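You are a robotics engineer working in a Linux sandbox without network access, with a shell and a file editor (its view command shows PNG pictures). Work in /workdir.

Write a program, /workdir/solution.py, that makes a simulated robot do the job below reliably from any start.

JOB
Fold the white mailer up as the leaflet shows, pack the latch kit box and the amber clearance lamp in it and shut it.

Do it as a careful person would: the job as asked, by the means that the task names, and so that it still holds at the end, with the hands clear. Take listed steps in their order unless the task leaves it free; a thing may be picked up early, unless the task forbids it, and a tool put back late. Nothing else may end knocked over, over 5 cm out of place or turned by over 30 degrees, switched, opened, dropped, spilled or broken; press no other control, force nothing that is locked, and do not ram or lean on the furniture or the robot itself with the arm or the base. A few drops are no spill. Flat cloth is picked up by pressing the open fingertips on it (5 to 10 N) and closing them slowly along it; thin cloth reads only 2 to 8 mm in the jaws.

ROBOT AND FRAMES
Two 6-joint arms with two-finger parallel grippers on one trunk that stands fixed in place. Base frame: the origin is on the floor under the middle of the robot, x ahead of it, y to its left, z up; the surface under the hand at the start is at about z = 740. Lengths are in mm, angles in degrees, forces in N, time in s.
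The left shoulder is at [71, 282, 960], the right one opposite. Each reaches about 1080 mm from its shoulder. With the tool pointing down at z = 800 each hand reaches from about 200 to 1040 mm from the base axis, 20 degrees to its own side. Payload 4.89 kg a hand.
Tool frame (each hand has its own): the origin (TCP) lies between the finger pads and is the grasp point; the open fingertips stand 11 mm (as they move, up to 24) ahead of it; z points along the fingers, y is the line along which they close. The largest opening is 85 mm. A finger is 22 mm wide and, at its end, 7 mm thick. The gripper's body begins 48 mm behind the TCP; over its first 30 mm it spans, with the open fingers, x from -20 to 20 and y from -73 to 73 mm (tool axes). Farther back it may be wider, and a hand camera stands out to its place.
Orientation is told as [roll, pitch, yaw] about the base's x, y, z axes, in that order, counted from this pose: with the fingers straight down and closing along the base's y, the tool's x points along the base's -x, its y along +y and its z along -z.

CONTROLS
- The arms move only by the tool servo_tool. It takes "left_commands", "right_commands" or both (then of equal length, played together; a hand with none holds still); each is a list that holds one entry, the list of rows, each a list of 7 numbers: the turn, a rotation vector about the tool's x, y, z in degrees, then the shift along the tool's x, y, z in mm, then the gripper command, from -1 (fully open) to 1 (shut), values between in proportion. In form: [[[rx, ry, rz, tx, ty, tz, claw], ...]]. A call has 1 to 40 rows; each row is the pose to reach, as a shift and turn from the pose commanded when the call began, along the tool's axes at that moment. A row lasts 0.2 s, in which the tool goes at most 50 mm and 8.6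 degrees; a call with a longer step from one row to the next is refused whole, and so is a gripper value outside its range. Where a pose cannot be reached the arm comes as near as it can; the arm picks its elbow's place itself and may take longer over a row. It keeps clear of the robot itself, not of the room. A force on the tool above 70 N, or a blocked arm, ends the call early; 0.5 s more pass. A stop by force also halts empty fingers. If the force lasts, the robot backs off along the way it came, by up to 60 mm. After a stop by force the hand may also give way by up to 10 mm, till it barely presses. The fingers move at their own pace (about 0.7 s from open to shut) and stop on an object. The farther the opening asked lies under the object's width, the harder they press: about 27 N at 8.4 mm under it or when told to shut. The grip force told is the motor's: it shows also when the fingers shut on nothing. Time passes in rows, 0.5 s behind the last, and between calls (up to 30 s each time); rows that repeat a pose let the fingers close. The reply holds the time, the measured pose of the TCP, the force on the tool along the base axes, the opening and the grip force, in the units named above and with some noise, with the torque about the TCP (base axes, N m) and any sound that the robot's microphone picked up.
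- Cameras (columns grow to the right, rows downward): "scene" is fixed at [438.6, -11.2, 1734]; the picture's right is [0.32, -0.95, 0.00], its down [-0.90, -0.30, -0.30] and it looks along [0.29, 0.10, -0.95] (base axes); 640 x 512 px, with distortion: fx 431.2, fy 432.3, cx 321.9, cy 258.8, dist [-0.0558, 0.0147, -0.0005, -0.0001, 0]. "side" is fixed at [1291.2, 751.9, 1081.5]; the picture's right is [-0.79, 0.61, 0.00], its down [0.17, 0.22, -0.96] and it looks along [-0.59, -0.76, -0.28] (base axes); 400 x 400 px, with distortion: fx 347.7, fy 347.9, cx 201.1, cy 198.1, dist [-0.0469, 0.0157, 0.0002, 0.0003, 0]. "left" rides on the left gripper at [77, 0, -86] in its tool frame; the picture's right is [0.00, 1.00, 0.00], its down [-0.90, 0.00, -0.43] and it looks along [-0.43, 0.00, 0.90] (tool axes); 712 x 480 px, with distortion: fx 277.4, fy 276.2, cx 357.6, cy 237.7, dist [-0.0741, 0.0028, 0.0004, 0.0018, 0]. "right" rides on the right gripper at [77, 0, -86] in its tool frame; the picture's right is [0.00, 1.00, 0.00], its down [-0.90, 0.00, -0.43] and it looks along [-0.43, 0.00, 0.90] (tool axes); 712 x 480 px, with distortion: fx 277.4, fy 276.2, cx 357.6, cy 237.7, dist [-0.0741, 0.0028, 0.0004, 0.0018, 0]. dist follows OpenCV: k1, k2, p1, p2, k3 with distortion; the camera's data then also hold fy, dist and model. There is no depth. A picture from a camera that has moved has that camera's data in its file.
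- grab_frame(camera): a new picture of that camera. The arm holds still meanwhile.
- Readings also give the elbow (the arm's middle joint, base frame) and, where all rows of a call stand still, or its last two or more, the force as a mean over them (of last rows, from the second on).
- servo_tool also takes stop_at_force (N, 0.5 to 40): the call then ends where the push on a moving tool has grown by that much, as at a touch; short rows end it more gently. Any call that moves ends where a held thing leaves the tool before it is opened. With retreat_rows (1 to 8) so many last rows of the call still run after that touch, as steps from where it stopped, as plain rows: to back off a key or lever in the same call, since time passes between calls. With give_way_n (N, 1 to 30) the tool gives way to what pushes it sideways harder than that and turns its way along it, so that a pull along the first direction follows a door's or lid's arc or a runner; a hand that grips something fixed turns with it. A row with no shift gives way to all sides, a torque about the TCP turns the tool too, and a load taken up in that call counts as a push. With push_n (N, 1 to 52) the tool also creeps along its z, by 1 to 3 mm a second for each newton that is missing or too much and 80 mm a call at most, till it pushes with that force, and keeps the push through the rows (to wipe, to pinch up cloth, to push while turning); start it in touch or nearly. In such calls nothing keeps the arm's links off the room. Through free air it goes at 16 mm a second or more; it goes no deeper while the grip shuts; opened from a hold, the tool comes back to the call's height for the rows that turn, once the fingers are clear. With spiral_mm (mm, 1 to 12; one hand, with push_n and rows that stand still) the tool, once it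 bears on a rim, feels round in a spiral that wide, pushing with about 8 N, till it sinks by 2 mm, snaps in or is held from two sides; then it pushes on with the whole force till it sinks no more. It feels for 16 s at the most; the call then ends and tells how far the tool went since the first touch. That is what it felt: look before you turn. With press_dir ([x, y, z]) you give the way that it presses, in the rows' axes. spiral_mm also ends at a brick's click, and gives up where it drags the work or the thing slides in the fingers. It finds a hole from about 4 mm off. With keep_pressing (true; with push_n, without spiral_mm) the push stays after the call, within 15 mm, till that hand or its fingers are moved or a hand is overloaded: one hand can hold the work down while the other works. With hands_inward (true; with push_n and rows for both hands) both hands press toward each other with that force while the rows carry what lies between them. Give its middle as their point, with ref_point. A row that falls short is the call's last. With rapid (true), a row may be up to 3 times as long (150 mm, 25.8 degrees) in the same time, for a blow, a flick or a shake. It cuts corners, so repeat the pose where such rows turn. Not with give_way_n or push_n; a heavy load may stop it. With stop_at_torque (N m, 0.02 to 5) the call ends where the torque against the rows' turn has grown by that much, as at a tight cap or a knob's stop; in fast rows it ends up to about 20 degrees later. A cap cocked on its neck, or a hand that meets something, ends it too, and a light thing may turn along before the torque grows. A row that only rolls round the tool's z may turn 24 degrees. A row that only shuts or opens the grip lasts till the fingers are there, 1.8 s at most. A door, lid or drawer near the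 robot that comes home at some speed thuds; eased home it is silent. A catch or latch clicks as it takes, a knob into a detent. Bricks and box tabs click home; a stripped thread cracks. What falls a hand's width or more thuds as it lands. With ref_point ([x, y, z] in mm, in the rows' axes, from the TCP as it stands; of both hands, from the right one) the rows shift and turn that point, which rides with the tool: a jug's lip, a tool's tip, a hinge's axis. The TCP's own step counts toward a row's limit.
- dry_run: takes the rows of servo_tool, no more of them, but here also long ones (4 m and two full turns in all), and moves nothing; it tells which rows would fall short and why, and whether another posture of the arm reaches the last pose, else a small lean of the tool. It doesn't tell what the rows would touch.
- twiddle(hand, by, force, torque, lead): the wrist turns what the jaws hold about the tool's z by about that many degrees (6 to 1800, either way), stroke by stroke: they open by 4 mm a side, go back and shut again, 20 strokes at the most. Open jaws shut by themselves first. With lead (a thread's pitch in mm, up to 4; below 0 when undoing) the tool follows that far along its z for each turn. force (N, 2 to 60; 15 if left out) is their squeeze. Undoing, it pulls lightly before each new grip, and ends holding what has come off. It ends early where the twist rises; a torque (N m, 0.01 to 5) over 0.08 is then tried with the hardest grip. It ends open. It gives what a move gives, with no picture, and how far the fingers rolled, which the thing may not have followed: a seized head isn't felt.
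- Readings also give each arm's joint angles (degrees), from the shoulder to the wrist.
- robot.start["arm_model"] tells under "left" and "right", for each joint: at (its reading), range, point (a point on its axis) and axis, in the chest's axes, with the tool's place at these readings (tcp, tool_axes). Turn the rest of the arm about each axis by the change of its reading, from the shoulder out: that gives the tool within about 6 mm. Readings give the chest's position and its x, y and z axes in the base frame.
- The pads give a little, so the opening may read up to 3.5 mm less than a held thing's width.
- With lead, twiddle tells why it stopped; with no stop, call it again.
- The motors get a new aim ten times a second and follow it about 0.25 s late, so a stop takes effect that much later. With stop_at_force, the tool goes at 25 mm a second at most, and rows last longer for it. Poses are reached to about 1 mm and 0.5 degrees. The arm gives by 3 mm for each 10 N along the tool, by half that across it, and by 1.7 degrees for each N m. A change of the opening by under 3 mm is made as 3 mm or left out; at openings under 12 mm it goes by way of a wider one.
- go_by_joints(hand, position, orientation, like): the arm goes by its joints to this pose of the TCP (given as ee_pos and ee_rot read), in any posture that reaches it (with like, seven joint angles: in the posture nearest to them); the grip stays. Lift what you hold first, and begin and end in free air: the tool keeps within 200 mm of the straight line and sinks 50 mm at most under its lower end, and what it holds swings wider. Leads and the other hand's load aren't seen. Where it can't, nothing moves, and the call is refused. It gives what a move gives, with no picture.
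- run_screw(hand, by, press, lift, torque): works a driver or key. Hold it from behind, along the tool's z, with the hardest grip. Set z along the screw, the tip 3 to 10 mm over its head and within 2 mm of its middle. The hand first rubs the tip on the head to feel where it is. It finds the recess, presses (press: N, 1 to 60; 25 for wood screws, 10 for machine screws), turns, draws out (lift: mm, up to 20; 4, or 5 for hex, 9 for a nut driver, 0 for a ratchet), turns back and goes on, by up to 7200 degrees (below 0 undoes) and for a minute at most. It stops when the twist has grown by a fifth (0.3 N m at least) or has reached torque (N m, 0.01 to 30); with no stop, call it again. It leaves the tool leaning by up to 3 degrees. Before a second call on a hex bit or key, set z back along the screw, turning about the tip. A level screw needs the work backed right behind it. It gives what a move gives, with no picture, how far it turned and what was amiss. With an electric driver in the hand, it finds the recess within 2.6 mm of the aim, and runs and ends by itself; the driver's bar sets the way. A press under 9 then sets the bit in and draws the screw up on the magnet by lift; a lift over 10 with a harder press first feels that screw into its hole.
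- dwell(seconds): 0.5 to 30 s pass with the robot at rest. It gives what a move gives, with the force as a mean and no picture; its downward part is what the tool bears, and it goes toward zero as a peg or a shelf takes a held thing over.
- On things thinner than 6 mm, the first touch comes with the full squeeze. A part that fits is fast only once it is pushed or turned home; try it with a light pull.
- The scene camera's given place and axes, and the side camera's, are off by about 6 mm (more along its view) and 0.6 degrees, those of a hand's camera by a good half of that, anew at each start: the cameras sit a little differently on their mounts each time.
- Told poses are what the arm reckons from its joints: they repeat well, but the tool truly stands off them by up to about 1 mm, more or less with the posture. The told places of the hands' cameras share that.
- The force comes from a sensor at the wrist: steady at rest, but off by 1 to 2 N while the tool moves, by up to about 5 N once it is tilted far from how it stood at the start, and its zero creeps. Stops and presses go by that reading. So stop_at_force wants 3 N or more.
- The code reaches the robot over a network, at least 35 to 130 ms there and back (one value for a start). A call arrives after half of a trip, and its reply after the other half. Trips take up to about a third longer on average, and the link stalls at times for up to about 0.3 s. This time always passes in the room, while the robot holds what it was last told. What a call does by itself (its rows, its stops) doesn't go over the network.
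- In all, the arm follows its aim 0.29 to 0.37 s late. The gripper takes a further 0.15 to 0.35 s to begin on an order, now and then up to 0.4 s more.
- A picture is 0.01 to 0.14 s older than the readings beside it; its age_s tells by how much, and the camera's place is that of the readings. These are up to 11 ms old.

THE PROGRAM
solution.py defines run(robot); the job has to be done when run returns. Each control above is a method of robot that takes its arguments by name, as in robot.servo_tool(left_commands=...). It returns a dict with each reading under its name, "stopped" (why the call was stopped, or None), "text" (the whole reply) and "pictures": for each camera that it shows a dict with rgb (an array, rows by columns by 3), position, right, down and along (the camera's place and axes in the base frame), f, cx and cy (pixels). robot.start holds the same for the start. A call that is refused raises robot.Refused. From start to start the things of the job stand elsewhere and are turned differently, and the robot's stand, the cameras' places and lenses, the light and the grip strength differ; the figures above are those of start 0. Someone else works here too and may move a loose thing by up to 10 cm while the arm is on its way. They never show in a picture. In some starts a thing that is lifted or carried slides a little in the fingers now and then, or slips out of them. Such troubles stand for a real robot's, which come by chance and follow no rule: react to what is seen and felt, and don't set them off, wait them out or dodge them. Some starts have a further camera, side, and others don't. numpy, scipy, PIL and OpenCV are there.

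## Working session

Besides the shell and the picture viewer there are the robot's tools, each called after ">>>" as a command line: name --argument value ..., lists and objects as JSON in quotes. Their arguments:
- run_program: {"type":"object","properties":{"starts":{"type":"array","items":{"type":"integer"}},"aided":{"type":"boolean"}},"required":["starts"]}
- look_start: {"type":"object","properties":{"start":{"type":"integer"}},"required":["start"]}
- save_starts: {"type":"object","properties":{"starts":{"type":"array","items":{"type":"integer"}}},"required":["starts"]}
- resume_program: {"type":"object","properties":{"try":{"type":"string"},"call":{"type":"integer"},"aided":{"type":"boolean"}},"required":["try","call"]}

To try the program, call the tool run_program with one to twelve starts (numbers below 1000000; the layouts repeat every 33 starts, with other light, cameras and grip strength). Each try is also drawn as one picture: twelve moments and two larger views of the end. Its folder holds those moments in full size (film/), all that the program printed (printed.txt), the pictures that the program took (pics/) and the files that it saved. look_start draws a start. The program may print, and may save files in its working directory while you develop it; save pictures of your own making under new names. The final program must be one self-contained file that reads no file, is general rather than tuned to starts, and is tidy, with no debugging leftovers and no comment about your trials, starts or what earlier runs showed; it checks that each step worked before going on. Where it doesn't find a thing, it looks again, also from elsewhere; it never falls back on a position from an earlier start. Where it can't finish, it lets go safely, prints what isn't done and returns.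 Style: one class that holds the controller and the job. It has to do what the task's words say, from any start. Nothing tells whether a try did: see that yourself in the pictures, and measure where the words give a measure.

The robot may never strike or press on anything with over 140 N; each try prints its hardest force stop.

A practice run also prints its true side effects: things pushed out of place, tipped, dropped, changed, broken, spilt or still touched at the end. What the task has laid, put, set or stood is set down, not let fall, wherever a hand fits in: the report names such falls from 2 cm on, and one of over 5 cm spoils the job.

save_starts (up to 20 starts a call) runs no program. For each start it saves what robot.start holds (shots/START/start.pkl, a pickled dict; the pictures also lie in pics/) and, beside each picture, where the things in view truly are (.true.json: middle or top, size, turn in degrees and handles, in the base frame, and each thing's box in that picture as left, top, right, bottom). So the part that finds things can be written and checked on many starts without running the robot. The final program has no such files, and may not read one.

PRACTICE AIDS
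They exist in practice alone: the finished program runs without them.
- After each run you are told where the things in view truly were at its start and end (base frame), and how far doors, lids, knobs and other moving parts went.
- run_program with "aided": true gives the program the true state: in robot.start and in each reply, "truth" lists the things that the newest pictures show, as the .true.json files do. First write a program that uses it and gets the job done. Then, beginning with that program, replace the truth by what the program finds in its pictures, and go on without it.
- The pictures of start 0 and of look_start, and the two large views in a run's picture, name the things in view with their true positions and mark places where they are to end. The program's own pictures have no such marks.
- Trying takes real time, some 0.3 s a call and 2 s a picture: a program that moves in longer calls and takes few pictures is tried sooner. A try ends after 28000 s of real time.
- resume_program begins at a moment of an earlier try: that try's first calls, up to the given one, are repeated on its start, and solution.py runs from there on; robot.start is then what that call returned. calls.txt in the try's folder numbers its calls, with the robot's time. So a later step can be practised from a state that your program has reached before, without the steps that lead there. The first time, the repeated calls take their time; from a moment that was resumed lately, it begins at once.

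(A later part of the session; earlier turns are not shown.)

```bash
cd /workdir && sed -n 1,420p main.py
```

```text
"""Folds the white mailer up, packs the latch kit box and the amber clearance lamp in it and shuts it.

Places are given in the mailer's frame: the origin is on the bench under the middle of its floor, x runs to its right,
y towards its lid, z up. A pose is (middle of the fingertips, tool axes, opening). Poses are written for the right
hand (side 1) and mirrored for the left (side -1). Folded card springs back, so every crease is overbent and held.
"""
import re

import cv2
import numpy as np
from scipy.spatial.transform import Rotation

X, Y, Z = np.eye(3)
HAND = {-1: 'left', 1: 'right'}
END = {-1: 'front', 1: 'back'}
HALF_CARD = 1.4
PAD = np.array([(x, y, z) for x in (-11, 11) for y, z in ((-6.5, 0), (6.5, 0), (-12.5, -6.5), (12.5, -6.5))])

# Each thing: the side that takes it, its width, the size and the heights of its coloured part, the x at which it is
# set down in the mailer and at which it ends, where it rises on its way in, and where it may wait on the bench.
KIT, LAMP = 'latch kit box', 'amber clearance lamp'
THINGS = {KIT: dict(side=-1, width=48, size=(85, 48), heights=(0, 18), slot=-18, berth=-42,
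                    gate=(-225, -20), aside=(-290, 130)),
          LAMP: dict(side=1, width=36, size=(82, 29), heights=(8, 17), slot=24, berth=24,
                     gate=(130, -150), aside=(170, -205))}


def vec(*parts):
    return np.array(parts, float)


def unit(v):
    return v / np.linalg.norm(v, axis=-1, keepdims=True)


def sin(degrees):
    return np.sin(np.radians(degrees))


def cos(degrees):
    return np.cos(np.radians(degrees))


def rot(axis, degrees):
    return Rotation.from_rotvec(axis * degrees, degrees=True).as_matrix()


def span(first, last, step):
    return np.linspace(first, last, int(np.ceil(abs(last - first) / step)) + 1)


def lean(tilt, heading=0.):
    """The direction `tilt` off upright, towards `heading` (0 right, 90 back)."""
    return vec(sin(tilt) * cos(heading), sin(tilt) * sin(heading), cos(tilt))


def aim(wrist, camera):
    """Tool axes with the wrist lying towards `wrist` and the hand's camera towards `camera`."""
    z = -unit(wrist)
    x = unit(camera - z * (camera @ z))
    return np.column_stack([x, np.cross(z, x), z])


def mirror(side, tip=None, axes=None, gap=None):
    """A pose of the right hand, carried over to the given side; what is left out stays as it is."""
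    flip = np.diag([side, 1., 1.])
    return None if tip is None else flip @ tip, None if axes is None else flip @ axes @ np.diag([1., side, 1.]), gap


def ahead(gap):
    """How far the fingertips stand ahead of the TCP at this opening."""
    return np.sqrt(57.5 ** 2 - (gap / 2 - 5.5) ** 2) - 33.2


def sag(axes, gap=0.):
    """How far the lowest corner of the pads lies under the middle of the fingertips."""
    return -np.min((PAD + np.sign(PAD) * (0, gap / 2, 0)) @ axes[2])


def hinged(pivot, out, angle, radius):
    """The point at `radius` on a panel that lay flat towards `out` and is raised by `angle`, and its outer normal."""
    return pivot + radius * (cos(angle) * out + sin(angle) * Z), sin(angle) * out - cos(angle) * Z


def against(point, normal, axes):
    """The pose in which the shut fingers touch the face of a panel whose middle plane holds `point`."""
    return point + normal * (HALF_CARD + np.max(-PAD @ axes.T @ normal)), axes


def draw_panels():
    """The blank's panels, parents first: parent, a point of the crease, the crease's axis, outline."""
    def whole(half):
        return half + [(-x, y) for x, y in half[::-1]]

    def tall(half):
        return half + [(x, -y) for x, y in half[::-1]]

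    panels = {
        'floor': (None, 0 * X, X, whole([(93.4, -54), (93.4, 54)])),
        'front wall': ('floor', -54 * Y, -X,
                       whole([(4, -107.8), (8, -110.7), (10.5, -117.5), (90, -117.5), (90, -54)])),
        'back wall': ('floor', 54 * Y, X, whole([(90, 54), (90, 117)])),
        'lid': ('back wall', 117 * Y, X, whole([(82, 117), (82, 221.5)])),
        'tuck flap': ('lid', 221.5 * Y, X, whole([(78, 221.5), (78, 258), (75, 269), (67, 277), (56, 280)]))}
    ear = [(90, 58), (140.5, 58), (140.7, 100), (116.5, 113.5), (90, 115.6)]
    for side, hand in HAND.items():
        for name, parent, outline in (
                ('front ear', 'front wall', [(x, -y) for x, y in ear]),
                ('back ear', 'back wall', ear),
                ('outer wall', 'floor', tall([(93.4, 56), (156.3, 56)])),
                ('wall top', f'{hand} outer wall', tall([(156.3, 52), (163.2, 52)])),
                ('inner wall', f'{hand} wall top',
                 tall([(163.2, 52), (225, 48.5), (225, 39), (227.9, 39), (227.9, 18), (225, 18)])),
                ('wing', 'lid', [(82, 119.5), (100, 124.5), (117.3, 138), (137, 164.3), (137, 197), (82, 216.5)])):
            panels[f'{hand} {name}'] = parent, side * outline[0][0] * X, -side * Y, [(side * x, y) for x, y in outline]
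    return panels


PANELS = draw_panels()
NAMES = list(PANELS)
LOCKED = {'outer wall': 89.6, 'wall top': 92.7, 'inner wall': 86.7, 'front ear': 89.5, 'back ear': 89.5}
FOOT = vec(93.4, -20, HALF_CARD)
READY = vec(190, -60, 150), aim(lean(15), -Y), 0.
PEEK = vec(190, 0, 180), aim(lean(45), Z), 0.
ALOFT = vec(200, 40, 190), aim(lean(60), Z), 0.
UPRIGHT = rot(X, 5) @ aim(Z, -Y)
PACKING = aim(lean(20, -90), -Y)

# In the base frame: the bench's middle, and where the hands are out of the scene camera's way or overlook the bench.
BENCH = vec(770, 100, 0)
CLEAR = {-1: vec(450, 480, 1000), 1: vec(400, -380, 1000)}
LOOKOUTS = {-1: vec(800, 400, 1040), 1: vec(540, -170, 1040)}

# Ways to keep the mailer still: the spot that is pressed, tool axes, opening, force, its slant, and the way in.
HOLDS = {'back wall': (vec(40, 88, 2.8), aim(lean(35), Z), 0, 25, 0, vec(0, 0, 60)),
         'floor': (vec(45, -16, 2.8), aim(lean(45), Z), 0, 35, 0, vec(0, -30, 45)),
         'side flap': (vec(185, 0, 2.8), aim(lean(28), Z), 66, 30, 0, vec(0, -25, 45)),
         'astride': (vec(90, -18, 2.8), UPRIGHT, 70, 30, 0, vec(0, 0, 90)),
         'inside': (vec(15, -16, 2.8), UPRIGHT, 0, 30, 0, vec(0, 0, 100)),
         'ridge': (vec(97, -14, 61), aim(lean(25), X), 50, 25, 13, vec(30, -10, 35))}


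class MailerJob:
    def __init__(self, robot):
        self.robot, self.last = robot, robot.start
        self.origin, self.yaw = vec(700, 0, 740), -90.
        self.wanted = {side: self.measured(side) for side in HAND}
        self.sent = dict(self.wanted)
        self.gap = {side: min(85., self.opening(side)) for side in HAND}
        self.folds = dict.fromkeys(PANELS, 0.)
        self.locked = set()
        self.mounts = {camera: np.zeros(6) for camera in ('left', 'right', 'scene')}
        self.holding = self.carrying = self.goal = None
        self.calibrated = self.troubled = False
        self.fetched = set()
        self.clicks = 0
        self.chart_blank()

    # ---------------------------------------------------------------- moving and feeling

    @property
    def axes(self):
        return rot(Z, self.yaw)

    def local(self, point):
        return (point - self.origin) @ self.axes

    def measured(self, side):
        """The TCP and the tool axes in the base frame."""
        turn = Rotation.from_euler('xyz', self.last[HAND[side] + '_ee_rot'], degrees=True).as_matrix()
        return vec(*self.last[HAND[side] + '_ee_pos']), turn @ np.diag([-1., 1., -1.])

    def opening(self, side):
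        return self.last[HAND[side] + '_finger_gap']

    def force(self, side):
        return vec(*self.last[HAND[side] + '_force']) @ self.axes

    def pose(self, side, measured=False):
        tcp, axes = self.measured(side) if measured else self.wanted[side]
        return self.local(tcp + axes[:, 2] * ahead(self.gap[side])), self.axes.T @ axes, self.gap[side]

    def to_base(self, tip, axes, gap):
        axes = self.axes @ axes
        return self.origin + self.axes @ tip - axes[:, 2] * ahead(gap), axes, gap

    def row(self, side, tcp, axes, gap):
        start, start_axes = self.sent[side]
        turn = Rotation.from_matrix(start_axes.T @ axes).as_rotvec(degrees=True)
        return [*turn.tolist(), *((tcp - start) @ start_axes).tolist(), float(np.clip(1 - gap / 42.5, -1, 1))]

    def divide(self, paths, step):
        """Cuts equally long lists of poses, one for each side, into rows that the arms can follow."""
        now = {side: self.pose(side) for side in paths}
        rows = []
        for targets in zip(*paths.values()):
            legs, count = {}, 1
            for side, target in zip(paths, targets):
                old = now[side]
                new = now[side] = [a if b is None else b for a, b in zip(old, (*target, None, None))]
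                swing = Rotation.from_matrix(old[1].T @ new[1]).as_rotvec(degrees=True)
                way, angle = np.linalg.norm(new[0] - old[0]), np.linalg.norm(swing)
                count = max(count, way / step, (way + angle / 2) / 42, angle / 7)
                legs[side] = old, new[0] - old[0], swing, new[2] - old[2]
            count = int(np.ceil(count - 1e-6))
            rows += [{side: self.to_base(tip + k * shift, axes @ rot(swing, k), gap + k * change)
                      for side, ((tip, axes, gap), shift, swing, change) in legs.items()}
                     for k in np.arange(1, count + 1) / count]
        return rows

    def play(self, paths, step=40., hold=0, **options):
        """Runs the hands through their poses. A stop takes the push off an idle hand, which is then put on again."""
        rows = self.divide(paths, step)
        rows += rows[-1:] * hold
        while rows:
            idle = {side: (*self.wanted[side], self.gap[side]) for side in HAND
                    if self.wanted[side] is not self.sent[side]}
            part = [{**idle, **row} for row in rows[:40]]
            self.last = self.robot.servo_tool(**options, **{
                HAND[side] + '_commands': [[self.row(side, *row[side]) for row in part]] for side in part[0]})
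            self.clicks += len(re.findall('click', ' '.join(re.findall('heard:.*', self.last['text']))))
            stop = self.last['stopped']
            self._reply()
            if not stop:
                for side, (tcp, axes, self.gap[side]) in part[-1].items():
                    self.wanted[side] = self.sent[side] = tcp, axes
                short = [side for side in HAND if f'{HAND[side]} hand out of reach' in self.last['text']]
                for side in short:
                    self.wanted[side] = self.sent[side] = self.measured(side)
                if short:
                    raise RuntimeError('a pose is out of reach')
                rows = rows[40:]
                continue
            self.sent = {side: self.measured(side) for side in HAND}
            number = re.search(r'row (\d+)', stop)
            part = part[:int(number[1])] if number else part
            for side in paths:
                self.wanted[side], self.gap[side] = self.sent[side], part[-1][side][2]
            if 'as was asked' in stop:
                return
            if self.carrying or 'left the tool' not in stop:
                raise RuntimeError(stop)
            off = [sum(np.linalg.norm(row[side][0] - self.sent[side][0])
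                       + 200 * np.linalg.norm(row[side][1] - self.sent[side][1]) for side in paths) for row in part]
            nearest = len(off) - 1 - int(np.argmin(off[::-1]))
            rows = rows[nearest:nearest + 1] * 3 + rows[nearest + 1:]

    def move(self, side, *poses, **options):
        self.play({side: poses}, **options)

    def work(self, side, *poses, **options):
        """Like move, for poses that are written for the right hand."""
        self.move(side, *[mirror(side, *pose) for pose in poses], **options)

    def both(self, *poses, **options):
        self.play({side: [mirror(side, *pose) for pose in poses] for side in HAND}, **options)

    def shift(self, side, by, **options):
        self.move(side, (self.pose(side)[0] + by,), **options)

    def grip(self, side, gap):
        self.move(side, (None, None, gap), hold=4)

    def feel_to(self, side, tip, newtons=8., slack=4.):
        """Goes slowly to `tip` and stops at a touch, which may come at most `slack` early."""
        self.move(side, (tip,), step=5, stop_at_force=newtons)
        if np.linalg.norm(self.pose(side)[0] - tip) > slack:
            raise RuntimeError(f'something is in the way of the {HAND[side]} hand')

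    def press(self, side, newtons, way=-Z, first=3., feel=2., limit=18.):
        """Leans on what lies just ahead with about this force, and tells whether the force was reached."""
        self.shift(side, 0 * way, hold=2)
        zero, push, depth, gone = self.force(side), 0., first, 0.
        while push < 0.85 * newtons and gone < limit:
            self.shift(side, way * depth, step=1.5, hold=2)
            push, gone = (zero - self.force(side)) @ way, gone + depth
            depth = feel if push < 3 else np.clip((newtons - push) / 4.5, 0.7, 5.)
        return push > 0.7 * newtons

    def reaches(self, side, *poses):
        reply = self.robot.dry_run(**{HAND[side] + '_commands': [[self.row(side, *self.to_base(*p)) for p in poses]]})
        return 'fall short' not in reply['text']

    def withdraw(self, side, *way):
        """Takes a hand along `way` and back to its waiting pose, from where its camera sees the mailer."""
        self.work(side, *way, READY[:1], READY, hold=2)
        self.wanted[side] = self.sent[side] = self.measured(side)

    def stand(self, spots):
        self.play({side: [(self.local(spot), aim(Z, -X @ self.axes), 0)] for side, spot in spots.items()}, hold=2)

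    def hold(self, side, how):
        """Has one hand keep the mailer still and the other wait, and finds the mailer again."""
        if self.holding == (side, how):
            return
        self.release()
        spot, axes, gap, newtons, slant, way_in = HOLDS[how]
        tip = spot + Z * sag(axes, gap)
        self.work(side, (None, axes, gap), (tip + way_in,), hold=2)
        self.locate()
        self.work(side, (tip + way_in,), (tip + Z * min(way_in[2], 30),))
        self.holding = side, how
        self.work(side, (tip + Z,), step=8)
        if not self.press(side, newtons, -lean(side * slant)):
            raise RuntimeError(f'the {HAND[side]} hand finds nothing to hold down')
        self._log('held')
        self.locate()

    def release(self):
        if self.holding:
            (side, _), self.holding = self.holding, None
            x, y, z = self.pose(side)[0]
            self.withdraw(side, (vec(x * side, y, max(z + 30, 95)),))

    def put_back(self):
        """Sets what is still between the fingers down on the bench beside the mailer."""
        thing = self.carrying
        if thing:
            side, gate = THINGS[thing]['side'], THINGS[thing]['gate']
            x, y, z = self.pose(side)[0]
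            if self.opening(side) > self.gap[side] + 5:
                if z > 40 or max(abs(x), abs(y)) < 60:
                    self.move(side, (vec(x, y, max(z, 95)),), (vec(*gate, 95),), (vec(*gate, 40),), step=20)
                self.set_down(thing, self.pose(side)[0] * (1, 1, 0) + 7 * Z, 22)

    def back_off(self, side):
        """Lets go and takes a hand up and away from the mailer, wherever it is."""
        self.carrying = None
        tip, axes, _ = self.pose(side)
        if tip[2] < 240:
            self.grip(side, min(85, self.opening(side) + 12))
            back = tip - 40 * axes[:, 2]
            x, y, z = back if self.reaches(side, (back, axes, self.gap[side])) else tip
            out = side * max(side * x, 200) if any(self.folds.values()) else x
            high = max(z, 110)
            self.move(side, (vec(x, y, z),), (vec(x, y, high),), (vec(out, y, high),), (vec(out, y, 250),))

    def restore(self):
        """Finds the mailer anew and slides it back if it has left its place."""
        self.survey()
        way, turn = self.displacement()
        if np.linalg.norm(way) > 30 or abs(turn) > 8:
            self.slide()
        self.both(READY)

    def leave(self):
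        """Leaves the work safely: the working hand first, then the one that holds the mailer."""
        first = -self.holding[0] if self.holding else 1
        self.holding = None
        for step in ((self.put_back,), (self.back_off, first), (self.back_off, -first), (self.stand, CLEAR)):
            self.safely(*step)

    # ---------------------------------------------------------------- seeing

    def chart_blank(self):
        """Draws the flat blank's map of panel numbers, and sets points along the outlines of the panels."""
        self.chart = np.full((1000, 1000), -1., 'f4')
        marks = []
        for number, (*_, outline) in enumerate(PANELS.values()):
            corners = vec(*outline)
            cv2.fillPoly(self.chart, [np.int32(corners * 2 + (500, 300))], number)
            sense = np.sign(cv2.contourArea(corners.astype('f4'), True))
            for a, b in zip(corners, np.roll(corners, -1, 0)):
                length, (dx, dy) = np.linalg.norm(b - a), unit(b - a) * sense
                for k in span(0, 1, 4 / length)[1:-1]:
                    marks.append((number, *(a + k * (b - a)), 0, dy, -dx, 0))
        marks = vec(*marks)
        self.mark_panel, self.mark_at, self.mark_out = marks[:, 0].astype(int), marks[:, 1:4], marks[:, 4:]
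        self.mark_cut = self.panel_at(self.mark_at + 1.2 * self.mark_out) < 0
        self.swings = np.eye(len(PANELS), dtype=bool)
        for number, (parent, *_) in enumerate(PANELS.values()):
            if parent:
                self.swings[number] |= self.swings[NAMES.index(parent)]

    def panel_at(self, flat):
        column, row = np.clip(flat[:, :2] * 2 + (500, 300), 0, 999).astype(int).T
        return self.chart[row, column]

    @staticmethod
    def fold_up(folds):
        """Each panel's turn and shift, from the flat blank to the mailer with these crease angles."""
        placed = {None: (np.eye(3), HALF_CARD * Z)}
        for name, (parent, pivot, axis, _) in PANELS.items():
            (turn, shift), own = placed[parent], rot(axis, folds[name])
            placed[name] = turn @ own, shift + turn @ (pivot - own @ pivot)
        return [np.array(part) for part in zip(*[placed[name] for name in PANELS])]

    def look(self, camera):
        """A new picture with maps of how white each pixel is against the brown bench, how bright, how like a thing."""
        view = dict(self.robot.grab_frame(camera=camera)['pictures'][camera], camera=camera)
        red, _, blue = cv2.split(cv2.GaussianBlur(view['rgb'].astype('f4'), (0, 0), 0.7) + 1)
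        tint, lit = blue / red, red > 0.5 * np.percentile(red, 80)
        neutral = np.percentile(tint[lit], 92)
        bench = lit & (tint < 0.8 * neutral) & (tint > 0.45 * neutral)
        brown, level = (np.median(part[bench]) if bench.any() else 1. for part in (tint, red))
        view.update({'white': (blue - brown * red) / level, 'bright': red / level, 'tint': tint / brown,
                     KIT: np.float32((tint > 2.4 * brown) & (blue > 0.25 * level)
                                     | (tint > 1.75 * brown) & (blue > 0.6 * level)),
                     LAMP: np.float32((tint < 0.55 * brown) & (red > 0.5 * level)
                                      | (red - blue > 1.55 * (1 - brown) * level) & (tint < brown))})
        return view

    def eye(self, view):
        """The camera's place and its axes (as rows) in the mailer's frame, with its mount's error taken out."""
        mount = self.mounts[view['camera']]
        axes = vec(view['right'], view['down'], view['along'])
        return self.local(view['position'] + mount[:3] @ axes), rot(mount[3:], -1) @ axes @ self.axes

    def read(self, view, points, *maps):
        """The maps' values where these points show; not a number outside the picture."""
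        eye, axes = self.eye(view)
        x, y, depth = np.moveaxis((points - eye) @ axes.T, -1, 0)
        depth = np.maximum(depth, 1.)
        x, y = x / depth, y / depth
        (k1, k2, p1, p2, k3), r2 = view.get('dist', [0] * 5), x * x + y * y
        radial = 1 + r2 * (k1 + r2 * (k2 + r2 * k3))
        u = view['cx'] + view['f'] * (x * radial + 2 * p1 * x * y + p2 * (r2 + 2 * x * x))
        v = view['cy'] + view.get('fy', view['f']) * (y * radial + 2 * p2 * x * y + p1 * (r2 + 2 * y * y))
        u, v = (np.where(r2 < 3, part, -9).astype('f4') for part in (u, v))
        return [cv2.remap(view[name], u, v, cv2.INTER_LINEAR, borderValue=np.nan) for name in maps]
```

```bash
cd /workdir && sed -n 420,840p main.py
```

```text
        return [cv2.remap(view[name], u, v, cv2.INTER_LINEAR, borderValue=np.nan) for name in maps]

    def first_hit(self, eye, points, turns, shifts):
        """The panel that the ray from the eye through each point meets first, or -1."""
        nearest, which = np.full(len(points), np.inf), np.full(len(points), -1)
        for number, (turn, shift) in enumerate(zip(turns, shifts)):
            start, rays = (eye - shift) @ turn, (points - eye) @ turn
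            reach = (np.sign(start[2]) * HALF_CARD - start[2]) / (rays[:, 2] + 1e-9)
            hit = (self.panel_at(start + reach[:, None] * rays) == number) & (reach > 0) & (reach < nearest)
            nearest[hit], which[hit] = reach[hit], number
        return which

    def match(self, view, folds, reach, chosen=slice(None)):
        """Seeks the white faces' rims where they should show: against the bench, or along a cut edge of the card.

        Gives for each point with a rim within `reach`: its panel, place, direction across the rim, millimetres per
        pixel and the rim's offset. Then, at how many points bench shows instead of card, and card instead of bench.
        """
        eye, axes = self.eye(view)
        turns, shifts = self.fold_up(folds)
        panel, cut = self.mark_panel[chosen], self.mark_cut[chosen]
        points = np.einsum('nij,nj->ni', turns[panel], self.mark_at[chosen]) + shifts[panel]
        out = np.einsum('nij,nj->ni', turns[panel], self.mark_out[chosen])
        face = turns[panel][:, :, 2]
        face = face * np.sign(np.sum(face * (eye - points), 1))[:, None]
        points = points + HALF_CARD * face
        across = unit(np.cross(points - eye, np.cross(face, out)) + 1e-9)
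        across *= np.sign(np.sum(across * out, 1))[:, None]
        depth = np.maximum((points - eye) @ axes[2], 1.)
        pixel = depth ** 1.5 / np.linalg.norm(points - eye, axis=1) ** 0.5 / view['f']
        inner, outer, beyond = (self.first_hit(eye, points + across * way[:, None], turns, shifts)
                                for way in (-2.5 * pixel, 2.5 * pixel, 2.5 * pixel + 2.5))
        cut_shows = cut & (-2 * HALF_CARD * np.sum(face * across, 1) > 2 * pixel)
        free = (outer < 0) & (beyond < 0)
        shows = (inner == panel) & (depth > 40) & (free | cut_shows)
        panel, points, across, pixel, free = (part[shows] for part in (panel, points, across, pixel, free))
        if not len(panel):
            return (panel, points, across, pixel, pixel), 0, 0
        ways = pixel[:, None] * np.arange(-25, 26)
        white, bright = self.read(view, points[:, None] + across[:, None] * ways[..., None], 'white', 'bright')
        inside, outside = (white[:, :-4] + white[:, 1:-3]) / 2, (white[:, 3:-1] + white[:, 4:]) / 2
        before, drop, after = ((inside - outside)[:, k:k + 45] for k in range(3))
        rim = (drop >= before) & (drop > after) & (inside[:, 1:-1] > 0.1) & (bright[:, 5:-1] > 0.3)
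        rim &= drop > np.where(free, 0.4, 0.2)[:, None] * inside[:, 1:-1]
        ways = ways[:, 3:-3] + pixel[:, None] * (after - before) / np.maximum(4 * drop - 2 * (before + after), 1e-6)
        ways = np.where(rim & (np.abs(ways) < np.maximum(reach, 1.2 * pixel)[:, None]), ways, np.inf)
        offset = ways[np.arange(len(ways)), np.abs(ways).argmin(1)]
        bare = (np.abs(white[:, 19:23]) < 0.05).all(1) & (bright[:, 21] > 0.5)
        covered = free & (white[:, 23:31] > 0.15).all(1)
        found = np.isfinite(offset)
        return [part[found] for part in (panel, points, across, pixel, offset)], (bare & ~found).sum(), covered.sum()

    def fit(self, views, reaches=(10, 6, 3, 2, 2), without=None, calibrate=False):
        """Fits the mailer's place and loose creases, and on request the cameras' mounts, to the pictures.

        What swings with the crease `without` is left out. If the mailer does not sit well, nothing is changed.
        """
        before = self.origin, self.yaw, self.folds, self.mounts
        bent = self.swings @ [angle != 0 for angle in self.folds.values()]
        loose = bent & [name not in self.locked for name in NAMES]
        chosen = ~self.swings[self.mark_panel, NAMES.index(without)] if without else slice(None)
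        mounts = np.repeat((3.5, 0.4, 3.5, 0.4, 8, 0.7), 3) * (1 if calibrate else 1e-4)
        spread = np.r_[30, 30, 10, np.where(loose, 3., 0.3)[1:], mounts]
        total = np.zeros(len(spread))
        for reach in reaches:
            normal, pull, hits, misses = np.diag(spread ** -2), -total / spread ** 2, 0, 0
            for view in views:
                (panel, points, across, pixel, offset), bare, _ = self.match(view, self.folds, reach, chosen)
                hits, misses = hits + len(panel), misses + bare
                slopes = self.slopes(view, panel, points, across)
                weight = 0.3 / (0.5 + (0.5 * pixel) ** 2) / (1 + (offset / np.maximum(reach / 3, pixel / 2)) ** 2)
                normal += slopes.T @ (slopes * weight[:, None])
                pull += slopes.T @ (offset * weight)
            change = np.linalg.solve(normal, pull)
            total += change
            self.origin, self.yaw = self.origin + self.axes[:, :2] @ change[:2], self.yaw + change[2]
            self.folds = {name: self.folds[name] + more for name, more in zip(NAMES, np.r_[0, change[3:]])}
            self.mounts = {camera: self.mounts[camera] + more
                           for camera, more in zip(self.mounts, change[-18:].reshape(3, 6) * calibrate)}
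        doubt = np.sqrt(np.diag(np.linalg.inv(normal))[:3])
        self.folds = {name: (self.folds if free else before[2])[name] for name, free in zip(NAMES, loose)}
        self._fitted(self.folds, hits, misses, doubt, total)
        if hits > 40 and misses < 0.25 * hits and (doubt < (1, 1, 0.6)).all():
            return True
        self.origin, self.yaw, self.folds, self.mounts = before
        return False

    def slopes(self, view, panel, points, across):
        """How far rim points move across their rim with the mailer's place, each crease and each camera's mount."""
        (eye, axes), (turns, shifts) = self.eye(view), self.fold_up(self.folds)
        columns = [across[:, :2], np.radians(np.cross(points, across)[:, 2])]
        for number, (_, pivot, axis, _) in list(enumerate(PANELS.values()))[1:]:
            moment = np.cross(points - turns[number] @ pivot - shifts[number], across) @ turns[number] @ axis
            columns.append(np.radians(moment) * self.swings[panel, number])
        mount = -np.c_[across @ axes.T, np.radians(np.cross(points - eye, across) @ axes.T)]
        return np.column_stack(columns + [mount * (camera == view['camera']) for camera in self.mounts])

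    def bench_plane(self, centre, half, cell, height=0.):
        """A square of points at one height, as rows along y and columns along x."""
        x, y = np.meshgrid(*[np.arange(-half, half + 1, cell) + middle for middle in centre[:2]])
        return np.dstack([x, y, np.full_like(x, height)])

    def search(self, view, cell=4.):
        """Looks for the mailer's outline all over the bench in front of the robot."""
        plane = self.bench_plane(self.local(BENCH), 600, cell)
        white, bright = self.read(view, plane, 'white', 'bright')
        signs = np.float32(white > 0.12) - np.float32((np.abs(white) < 0.06) & (bright > 0.4))
        eye, (turns, shifts) = self.eye(view)[0], self.fold_up(self.folds)
        corners = [np.c_[outline, np.zeros(len(outline))] @ turn.T + shift
                   for (*_, outline), turn, shift in zip(PANELS.values(), turns, shifts)]
        best = -np.inf,
        for yaw in np.arange(-180, 180, 3.):
            shadow = np.zeros((161, 161), 'f4')
            for points in corners:
                points = eye + (points @ rot(Z, yaw).T - eye) * eye[2] / (eye[2] - points[:, 2:])
                cv2.fillPoly(shadow, [np.int32(np.round(points[:, :2] / cell + 80))], 1)
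            ring = cv2.dilate(shadow, np.ones((9, 9))) - shadow
            scores = cv2.matchTemplate(signs, shadow / shadow.sum() - ring / ring.sum(), cv2.TM_CCORR)
            _, score, _, (column, row) = cv2.minMaxLoc(scores)
            if score > best[0]:
                best = score, yaw, plane[row + 80, column + 80]
        self._note('search', best)
        if best[0] > 1:
            self.origin, self.yaw = self.origin + self.axes @ best[2], self.yaw + best[1]
        return best[0] > 1

    def survey(self):
        """Finds the mailer anew, wherever it is: from above with the arms out of the way, else from close by."""
        for spots, camera in ((CLEAR, 'scene'), (CLEAR, 'scene'), (LOOKOUTS, 'left'), (LOOKOUTS, 'right')):
            self.stand(spots)
            view = self.look(camera)
            if self.search(view):
                self.fit([view])
                return view
        raise RuntimeError('the mailer is not to be seen')

    def locate(self, without=None):
        """Brings the mailer's place up to date, and gives the pictures that were used."""
        views = [self.look(camera) for camera in self.mounts]
        if self.fit(views, without=without) or self.fit(views, (20, 14, 10, 6, 3, 2), without):
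            return views
        raise RuntimeError('the mailer is not where it was')

    def check(self, name, expected, least, most, otherwise=()):
        """Tells whether the pictures show a crease at rest between these angles; in doubt it looks from elsewhere.

        `otherwise` holds the angles that other creases take if this one falls short.
        """
        self.folds[name] = expected
        views, angles = self.locate(name), span(0, most, 2.5)
        shapes = [{**self.folds, **dict(otherwise if angle < least else ()), name: angle} for angle in angles]
        for side in (*[side for side in HAND if not self.holding or side != self.holding[0]], None):
            scores = [sum(len(rims[0]) - (bare + covered) / 2
                          for rims, bare, covered in (self.match(view, shape, 2.) for view in views))
                      for shape in shapes]
            scores = np.convolve(np.pad(scores, 1, 'edge'), (0.25, 0.5, 0.25), 'valid')
            lead = scores[angles >= least].max() - scores[angles < least].max()
            self._scanned(name, angles, scores, lead)
            if lead > 5 or not side:
                break
            self.work(side, PEEK, hold=3)
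            views.append(self.look(HAND[side]))
            self.withdraw(side)
        self.folds = shapes[scores.argmax()]
        self.fit(views)
        return lead > 0

    def spot(self, view, thing, centre, half, cell, bottom=0.):
        """The middle and the long direction of a thing whose underside is at `bottom`, or None.

        Its coloured part is an upright prism, so its footprint is what shows in colour at both of its heights,
        once print and glints are bridged. A thing on the bench has bench round it.
        """
        def square(size):
            return np.ones((2 * int(size / 2 / cell) + 1,) * 2)

        planes = [self.bench_plane(centre, half, cell, bottom + height) for height in THINGS[thing]['heights']]
        masks = [np.uint8(self.read(view, plane, thing)[0] > 0.5) for plane in planes]
        ring = vec(*[(62 * cos(angle), 62 * sin(angle), 0) for angle in range(0, 360, 10)])
        for glint in (6, 32, 56):
            mask = np.minimum(*[cv2.morphologyEx(mask, cv2.MORPH_CLOSE, square(glint)) for mask in masks])
            best = 13 + 4 * cell, None
            for contour in cv2.findContours(cv2.morphologyEx(mask, cv2.MORPH_OPEN, square(6)),
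                                            cv2.RETR_EXTERNAL, cv2.CHAIN_APPROX_SIMPLE)[0]:
                middle, size, angle = cv2.minAreaRect(contour)
                middle, angle = vec(*(planes[0][0, 0, :2] + vec(*middle) * cell), 0), angle + 90 * (size[1] > size[0])
                misfit = np.abs((np.sort(size)[::-1] + 1) * cell - THINGS[thing]['size']).sum()
                self._note('blob', thing, (np.sort(size)[::-1] + 1) * cell) if misfit < 40 else 0
                if misfit < best[0] and cv2.contourArea(contour) > 0.6 * np.prod(size):
                    if bottom or np.mean(np.abs(self.read(view, middle + ring[None], 'tint')[0] - 1) < 0.25) > 0.35:
                        best = misfit, (middle, vec(cos(angle), sin(angle), 0))
            if best[1]:
                return best[1]

    def slippage(self, view, thing, tip):
        """How far a thing that is held for packing has moved, by the lower edge of its near end, which cannot glare."""
        strip = self.bench_plane(tip, 70, 1., tip[2] - 3.5 + THINGS[thing]['heights'][0])[:71, 62:79]
        overhang = 70 - np.argmax((self.read(view, strip, thing)[0] > 0.5).mean(1) > 0.5)
        self._note('overhang', overhang)
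        return overhang - THINGS[thing]['size'][0] / 2

    def find(self, thing):
        """Looks for a thing on the bench: as the arms stand, then with them out of the way, then from close by."""
        for spots in (None, CLEAR, LOOKOUTS):
            if spots:
                self.stand(spots)
            sightings = (self.spot(self.look(camera), thing, self.local(BENCH), 560, 2.)
                         for camera in ('scene', 'left', 'right'))
            seen = next(filter(None, sightings), None)
            if spots is LOOKOUTS:
                self.stand(CLEAR)
            if seen:
                return seen
        raise RuntimeError(f'the {thing} is not to be seen')

    # ---------------------------------------------------------------- laying the blank ready

    def align(self, views):
        """Finds out how the cameras sit on their mounts, from a survey of the flat blank and close views of it."""
        self.mounts = {camera: np.zeros(6) for camera in self.mounts}
        self.search(views[1])
        return self.fit(views, (34, 24, 16, 10, 6, 3, 2, 2), calibrate=True)

    def choose_place(self):
        """Picks a place for the folding: in good reach of both hands, with free bench all round."""
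        overview = self.survey()
        self.stand(LOOKOUTS)
        if not self.align([overview, self.look('left'), self.look('right')]):
            self.survey()
        self.stand(CLEAR)
        view, cell, yaw = self.look('scene'), 4., -105.
        plane = self.bench_plane(self.local(BENCH), 680, cell)
        tint, bright = self.read(view, plane, 'tint', 'bright')
        free = np.uint8((np.abs(tint - 1) < 0.2) & (bright > 0.4))
        loose = np.uint8(self.panel_at(plane.reshape(-1, 3)).reshape(free.shape) >= 0)
        for thing in THINGS:
            seen = self.spot(view, thing, self.local(BENCH), 560, 2.)
            loose |= np.linalg.norm(plane - seen[0], axis=2) < 50 if seen else False
        free = cv2.morphologyEx(free | cv2.dilate(loose, np.ones((7, 7))), cv2.MORPH_CLOSE, np.ones((5, 5)))
        room = cv2.distanceTransform(free, cv2.DIST_L2, 5) * cell
        needs = vec((-240, 0, 35), (-228, -50, 15), (-50, -145, 35), (-140, -100, 20), (240, 0, 60), (78, 275, 55),
                    (175, 190, 90), (*THINGS[LAMP]['aside'], 60))
        places = self.bench_plane(vec(640, 20), 80, 5., self.origin[2]).reshape(-1, 3)
        spots = self.local(places[:, None] + needs * (1, 1, 0) @ rot(Z, yaw).T)
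        column, row = np.moveaxis(np.round((spots - plane[0, 0])[..., :2] / cell).astype(int), -1, 0)
        lack = np.maximum(needs[:, 2] - room[row, column], 0)
        cost = (lack ** 2).sum(1) + 0.03 * ((places[:, :2] - (650, 0)) ** 2).sum(1)
        self.goal = places[cost.argmin()], yaw
        self._note('goal', self.goal, lack[cost.argmin()])
        return True

    def aside(self, thing):
        """Where a thing may wait beside the chosen place."""
        place, yaw = self.goal
        return self.local(place + rot(Z, yaw) @ vec(*THINGS[thing]['aside'], 0)) * (1, 1, 0)

    def clear_lamp(self):
        """Lays the lamp out of the way, pointing at the right arm."""
        place = self.aside(LAMP)
        self.pick(LAMP, self.find(LAMP))
        self.move(1, (place + self.pose(1)[0][2] * Z, self.pitched(self.home(1, place), 20)), step=25)
        self.set_down(LAMP, place + 7 * Z, 22)
        self.shift(1, 75 * Z, hold=2)
        seen = self.spot(self.look('right'), LAMP, place, 170, 1.) or self.find(LAMP)
        return np.linalg.norm(seen[0] - place) < 50

    def displacement(self):
        """The shift and the turn that would take the mailer to the chosen place."""
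        place, yaw = self.goal
        return self.local(place) * (1, 1, 0), (yaw - self.yaw + 180) % 360 - 180

    def slide(self):
        """Slides the mailer to the chosen place under both hands' fingertips, which also feel the blank's height."""
        for passes in range(7):
            self.survey()
            way, turn = self.displacement()
            self._note('drag', way, turn)
            if passes and np.linalg.norm(way) < 12 and abs(turn) < 3:
                return True
            turn, near, flat = np.clip(1.15 * turn, -55, 55), -X @ self.axes, not any(self.folds.values())
            right = rot(Z, -turn / 2) @ (-Y @ self.axes)
            axes, tips = {side: aim(Z + 0.2 * side * right + 0.15 * near, near) for side in HAND}, {}
            for side, hand in HAND.items():
                spot = vec(90 * side, -10, 63) if f'{hand} outer wall' in self.locked else vec(180 * side, 0, 0)
                tips[side] = (40 * Y + 130 * side * right if flat else spot) + Z * (HALF_CARD + sag(axes[side]))
            self.play({side: [(tips[side] + 110 * Z, axes[side], 0), (tips[side] + 25 * Z,)] for side in HAND})
            self.play({side: [(tips[side] + 5 * Z,)] for side in HAND}, step=8)
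            if not all([self.press(side, 10) for side in HAND]):
                raise RuntimeError('the fingers do not reach the mailer')
            if flat:
                self.origin = self.origin + Z * np.mean([self.pose(side, True)[0][2] - tips[side][2] for side in HAND])
            self._log('pressed')
            tips = {side: self.pose(side)[0] for side in HAND}
            self.play({side: [(1.1 * way * k + rot(Z, turn * k ** 1.5) @ tips[side],) for k in span(0, 1, 0.04)]
                       for side in HAND}, hold=2)
            self._log('dragged')
            self.play({side: [(self.pose(side)[0] + 100 * Z,)] for side in HAND})
        return False

    def calibrate(self):
        """Aligns the cameras finely, from the poses in which they will watch the folding."""
        views = [self.survey()]
        for pose in ((vec(130, 0, 220), aim(lean(25, 60), -Y), 85), (vec(125, 30, 140), aim(lean(8), X), 85), READY):
            self.both(pose, hold=3)
            views += [self.look(hand) for hand in HAND.values()]
        self.calibrated = self.align(views)
        self.goal = self.origin, self.yaw
        return self.calibrated

    # ---------------------------------------------------------------- folding

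    def break_crease(self, side, edge, out, radius, camera, arc, newtons):
        """Leans a fingertip on a panel's free edge and takes the edge up with it, round the crease, through `arc`."""
        rest, angle = max(arc[0], 0), arc[1]
        raised = radius * sin(rest)
        start = vec(*edge, 0) + out * (12 + min(raised, 6) - radius * (1 - cos(rest)))
        self.move(side, (start + 60 * Z, aim(Z, camera), 0), (start + 25 * Z,))
        self.move(side, (start + max(2, raised - 14) * Z,), step=8, hold=2)
        zero, bench = self.force(side), 0.
        if raised < 12:
            self.press(side, 3, first=2.5, feel=1.)
            bench = self.pose(side, True)[0][2]
            self.move(side, (start + Z * (bench - 0.3),))
        if bench > 1.8 or not self.press(side, newtons, -out, first=5., feel=1.5):
            raise RuntimeError('the finger does not find the edge of the card')
        self._note('edge', self.pose(side, True)[0] @ out - 6.5 - vec(*edge, 0) @ out, bench, rest)
        self.shift(side, 1.5 * Z - 0.5 * out, hold=2)
        self._log('edge')
        lack = np.clip(newtons - (self.force(side) - zero) @ out, 0, 6)
        pivot = self.pose(side)[0] - 1.5 * Z - out * lack / 3 - hinged(0, out, rest, radius)[0]
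        angles = np.r_[np.degrees(vec(2, 4, 7) / radius), span(np.degrees(11 / radius), angle - rest, 400 / radius)]
        self.move(side, *[(hinged(pivot - 0.03 * a * out, out, rest + a, radius)[0],) for a in angles], hold=2)
        self._log('arc')

    def overbend(self, side, path, back):
        """Pushes a panel along `path`, lets the crease set, and follows the panel back over the last `back` poses."""
        self.work(side, *path, hold=2)
        self._log('over', 1)
        self.last = self.robot.dwell(seconds=8)
        self.work(side, *path[:-back - 1:-1])

    @staticmethod
    def back_wall_pose(angle, inward=0.):
        """Behind the right wing, or `inward` on the way from there to the back wall, which is raised by `angle`."""
        radius = np.interp(inward, (0.4, 1), (np.interp(angle, (50, 110), (128, 108)), 48))
        pivot = vec(np.interp(inward, (0, 0.5), (108, 50)), 54, HALF_CARD)
        return against(*hinged(pivot, Y, angle, radius), aim(lean(np.interp(inward, (0, 0.6), (60, 10))), Z))

    def raise_back_wall(self):
        """Tips the floor up against the held back wall and lays it down again, so a finger fits under the lid."""
        rest = self.folds['back wall']
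        if rest < 13:
            self.hold(1, 'back wall')
            self._now('back 1', 'base front back rfe lfe rout lout rtop ltop rin lin')
            self.break_crease(-1, (-35, -117.5), -Y, 171, -X, (rest, 56), 10)
            self.shift(-1, 0 * Z, hold=10)
            self.move(-1, (self.pose(-1)[0] + vec(0, -25, -8),), (vec(-35, -105, 100),), (vec(-35, -135, 70),),
                      (vec(0, -130, 130),), (vec(0, -38, 75), aim(lean(48, -90), -X)))
            self.move(1, (self.pose(1)[0] + 20 * Z,), (vec(100, 88, 68),))
            self.move(-1, *[(vec(0, 57 - 101 * cos(a), 7.7 + 101 * sin(a)),) for a in span(30, 1, 5)])
            self.holding = -1, 'tipped floor'
            self.press(-1, 25)
            self.withdraw(1, (vec(175, 88, 110),))
            if not self.check('back wall', 20, 13, 60):
                return False
        else:
            self.hold(-1, 'floor')
        self._now('back 2', 'back lid rwing lwing rbe lbe flap')
        (x, y, _), axes = self.back_wall_pose(20)
        self.move(1, (vec(175, 100, 100), axes), (vec(175, y, 60),), (vec(175, y, 16),), (vec(x, y, 16),))
        path = [self.back_wall_pose(angle) for angle in span(20, 130, 6)]
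        path += [self.back_wall_pose(130 + 8 * k, k) for k in span(0.1, 1, 0.1)]
        path += [self.back_wall_pose(angle, 1) for angle in span(142, 166, 4)]
        self.overbend(1, path, len(path) - 9)
        self.withdraw(1, (self.pose(1)[0] + 70 * X,))
        self.folds.update({'lid': -5, 'left back ear': -23, 'right back ear': -23})
        return self.check('back wall', 88, 75, 100)

    def break_front_wall(self):
        self.hold(-1, 'floor')
        self._now('front 1', 'front')
        self.move(1, (vec(150, -130, 100), aim(Z, X)))
        self.break_crease(1, (-23, -117.5), -Y, 63, X, (self.folds['front wall'], 56), 12)
        tip = self.pose(1)[0] - 45 * Y
        self.withdraw(1, (tip,), (vec(100, tip[1], 110),))
        return self.check('front wall', 26, 19, 60)

    @staticmethod
    def front_wall_pose(angle):
        point, normal = hinged(vec(-50, -54, HALF_CARD), -Y, angle, np.interp(angle, (60, 125, 160), (46, 52, 44)))
        tip, axes = against(point, normal, aim(lean(np.interp(angle, (80, 137), (50, 10)), -90), X))
        return vec(*tip[:2], max(tip[2], 7.)), axes

    def raise_front_wall(self):
        self.hold(-1, 'side flap')
        self._now('front 2', 'front lfe rfe')
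        path = [self.front_wall_pose(angle) for angle in span(15, 160, 8)]
        self.move(1, (vec(100, -145, 90), path[0][1]), (vec(-50, -145, 30),))
        self.move(1, (vec(-50, -140, 7),), step=10)
        self.overbend(1, path, 13)
        self.withdraw(1, (vec(-50, -110, 100),))
        self.folds.update({'left front ear': -18, 'right front ear': -18})
        return self.check('front wall', 88, 75, 100)

    @staticmethod
    def ear_pose(end, angle):
        """Outside an ear of the upright front (-1) or back (1) wall. It is pushed low down, lest the wall give."""
        if end > 0:
            forward = np.interp(angle, (20, 45, 110), (-8, 0, 32))
            outward = np.interp(angle, (20, 60, 125), (50, 54, 20))
        else:
            forward, outward = np.interp(angle, (40, 90), (15, 7)), 18
        height, radius = np.interp(angle, (45, 90), (13, 26)), np.interp(angle, (45, 90), (41, 36))
        point = vec(90, 54 * end, height) + radius * (cos(angle) * X - sin(angle) * end * Y)
        return against(point, sin(angle) * X + cos(angle) * end * Y, rot(X, forward) @ aim(lean(outward), -Y))

    def fold_ear(self, side, end):
        self.hold(-side, 'side flap' if side > 0 else 'astride')
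        self._now('ear', 'lr'[side > 0] + 'fb'[end > 0] + 'e')
        path = [self.ear_pose(end, angle) for angle in span(-30, 155, 10)]
        tip, axes = path[0]
```

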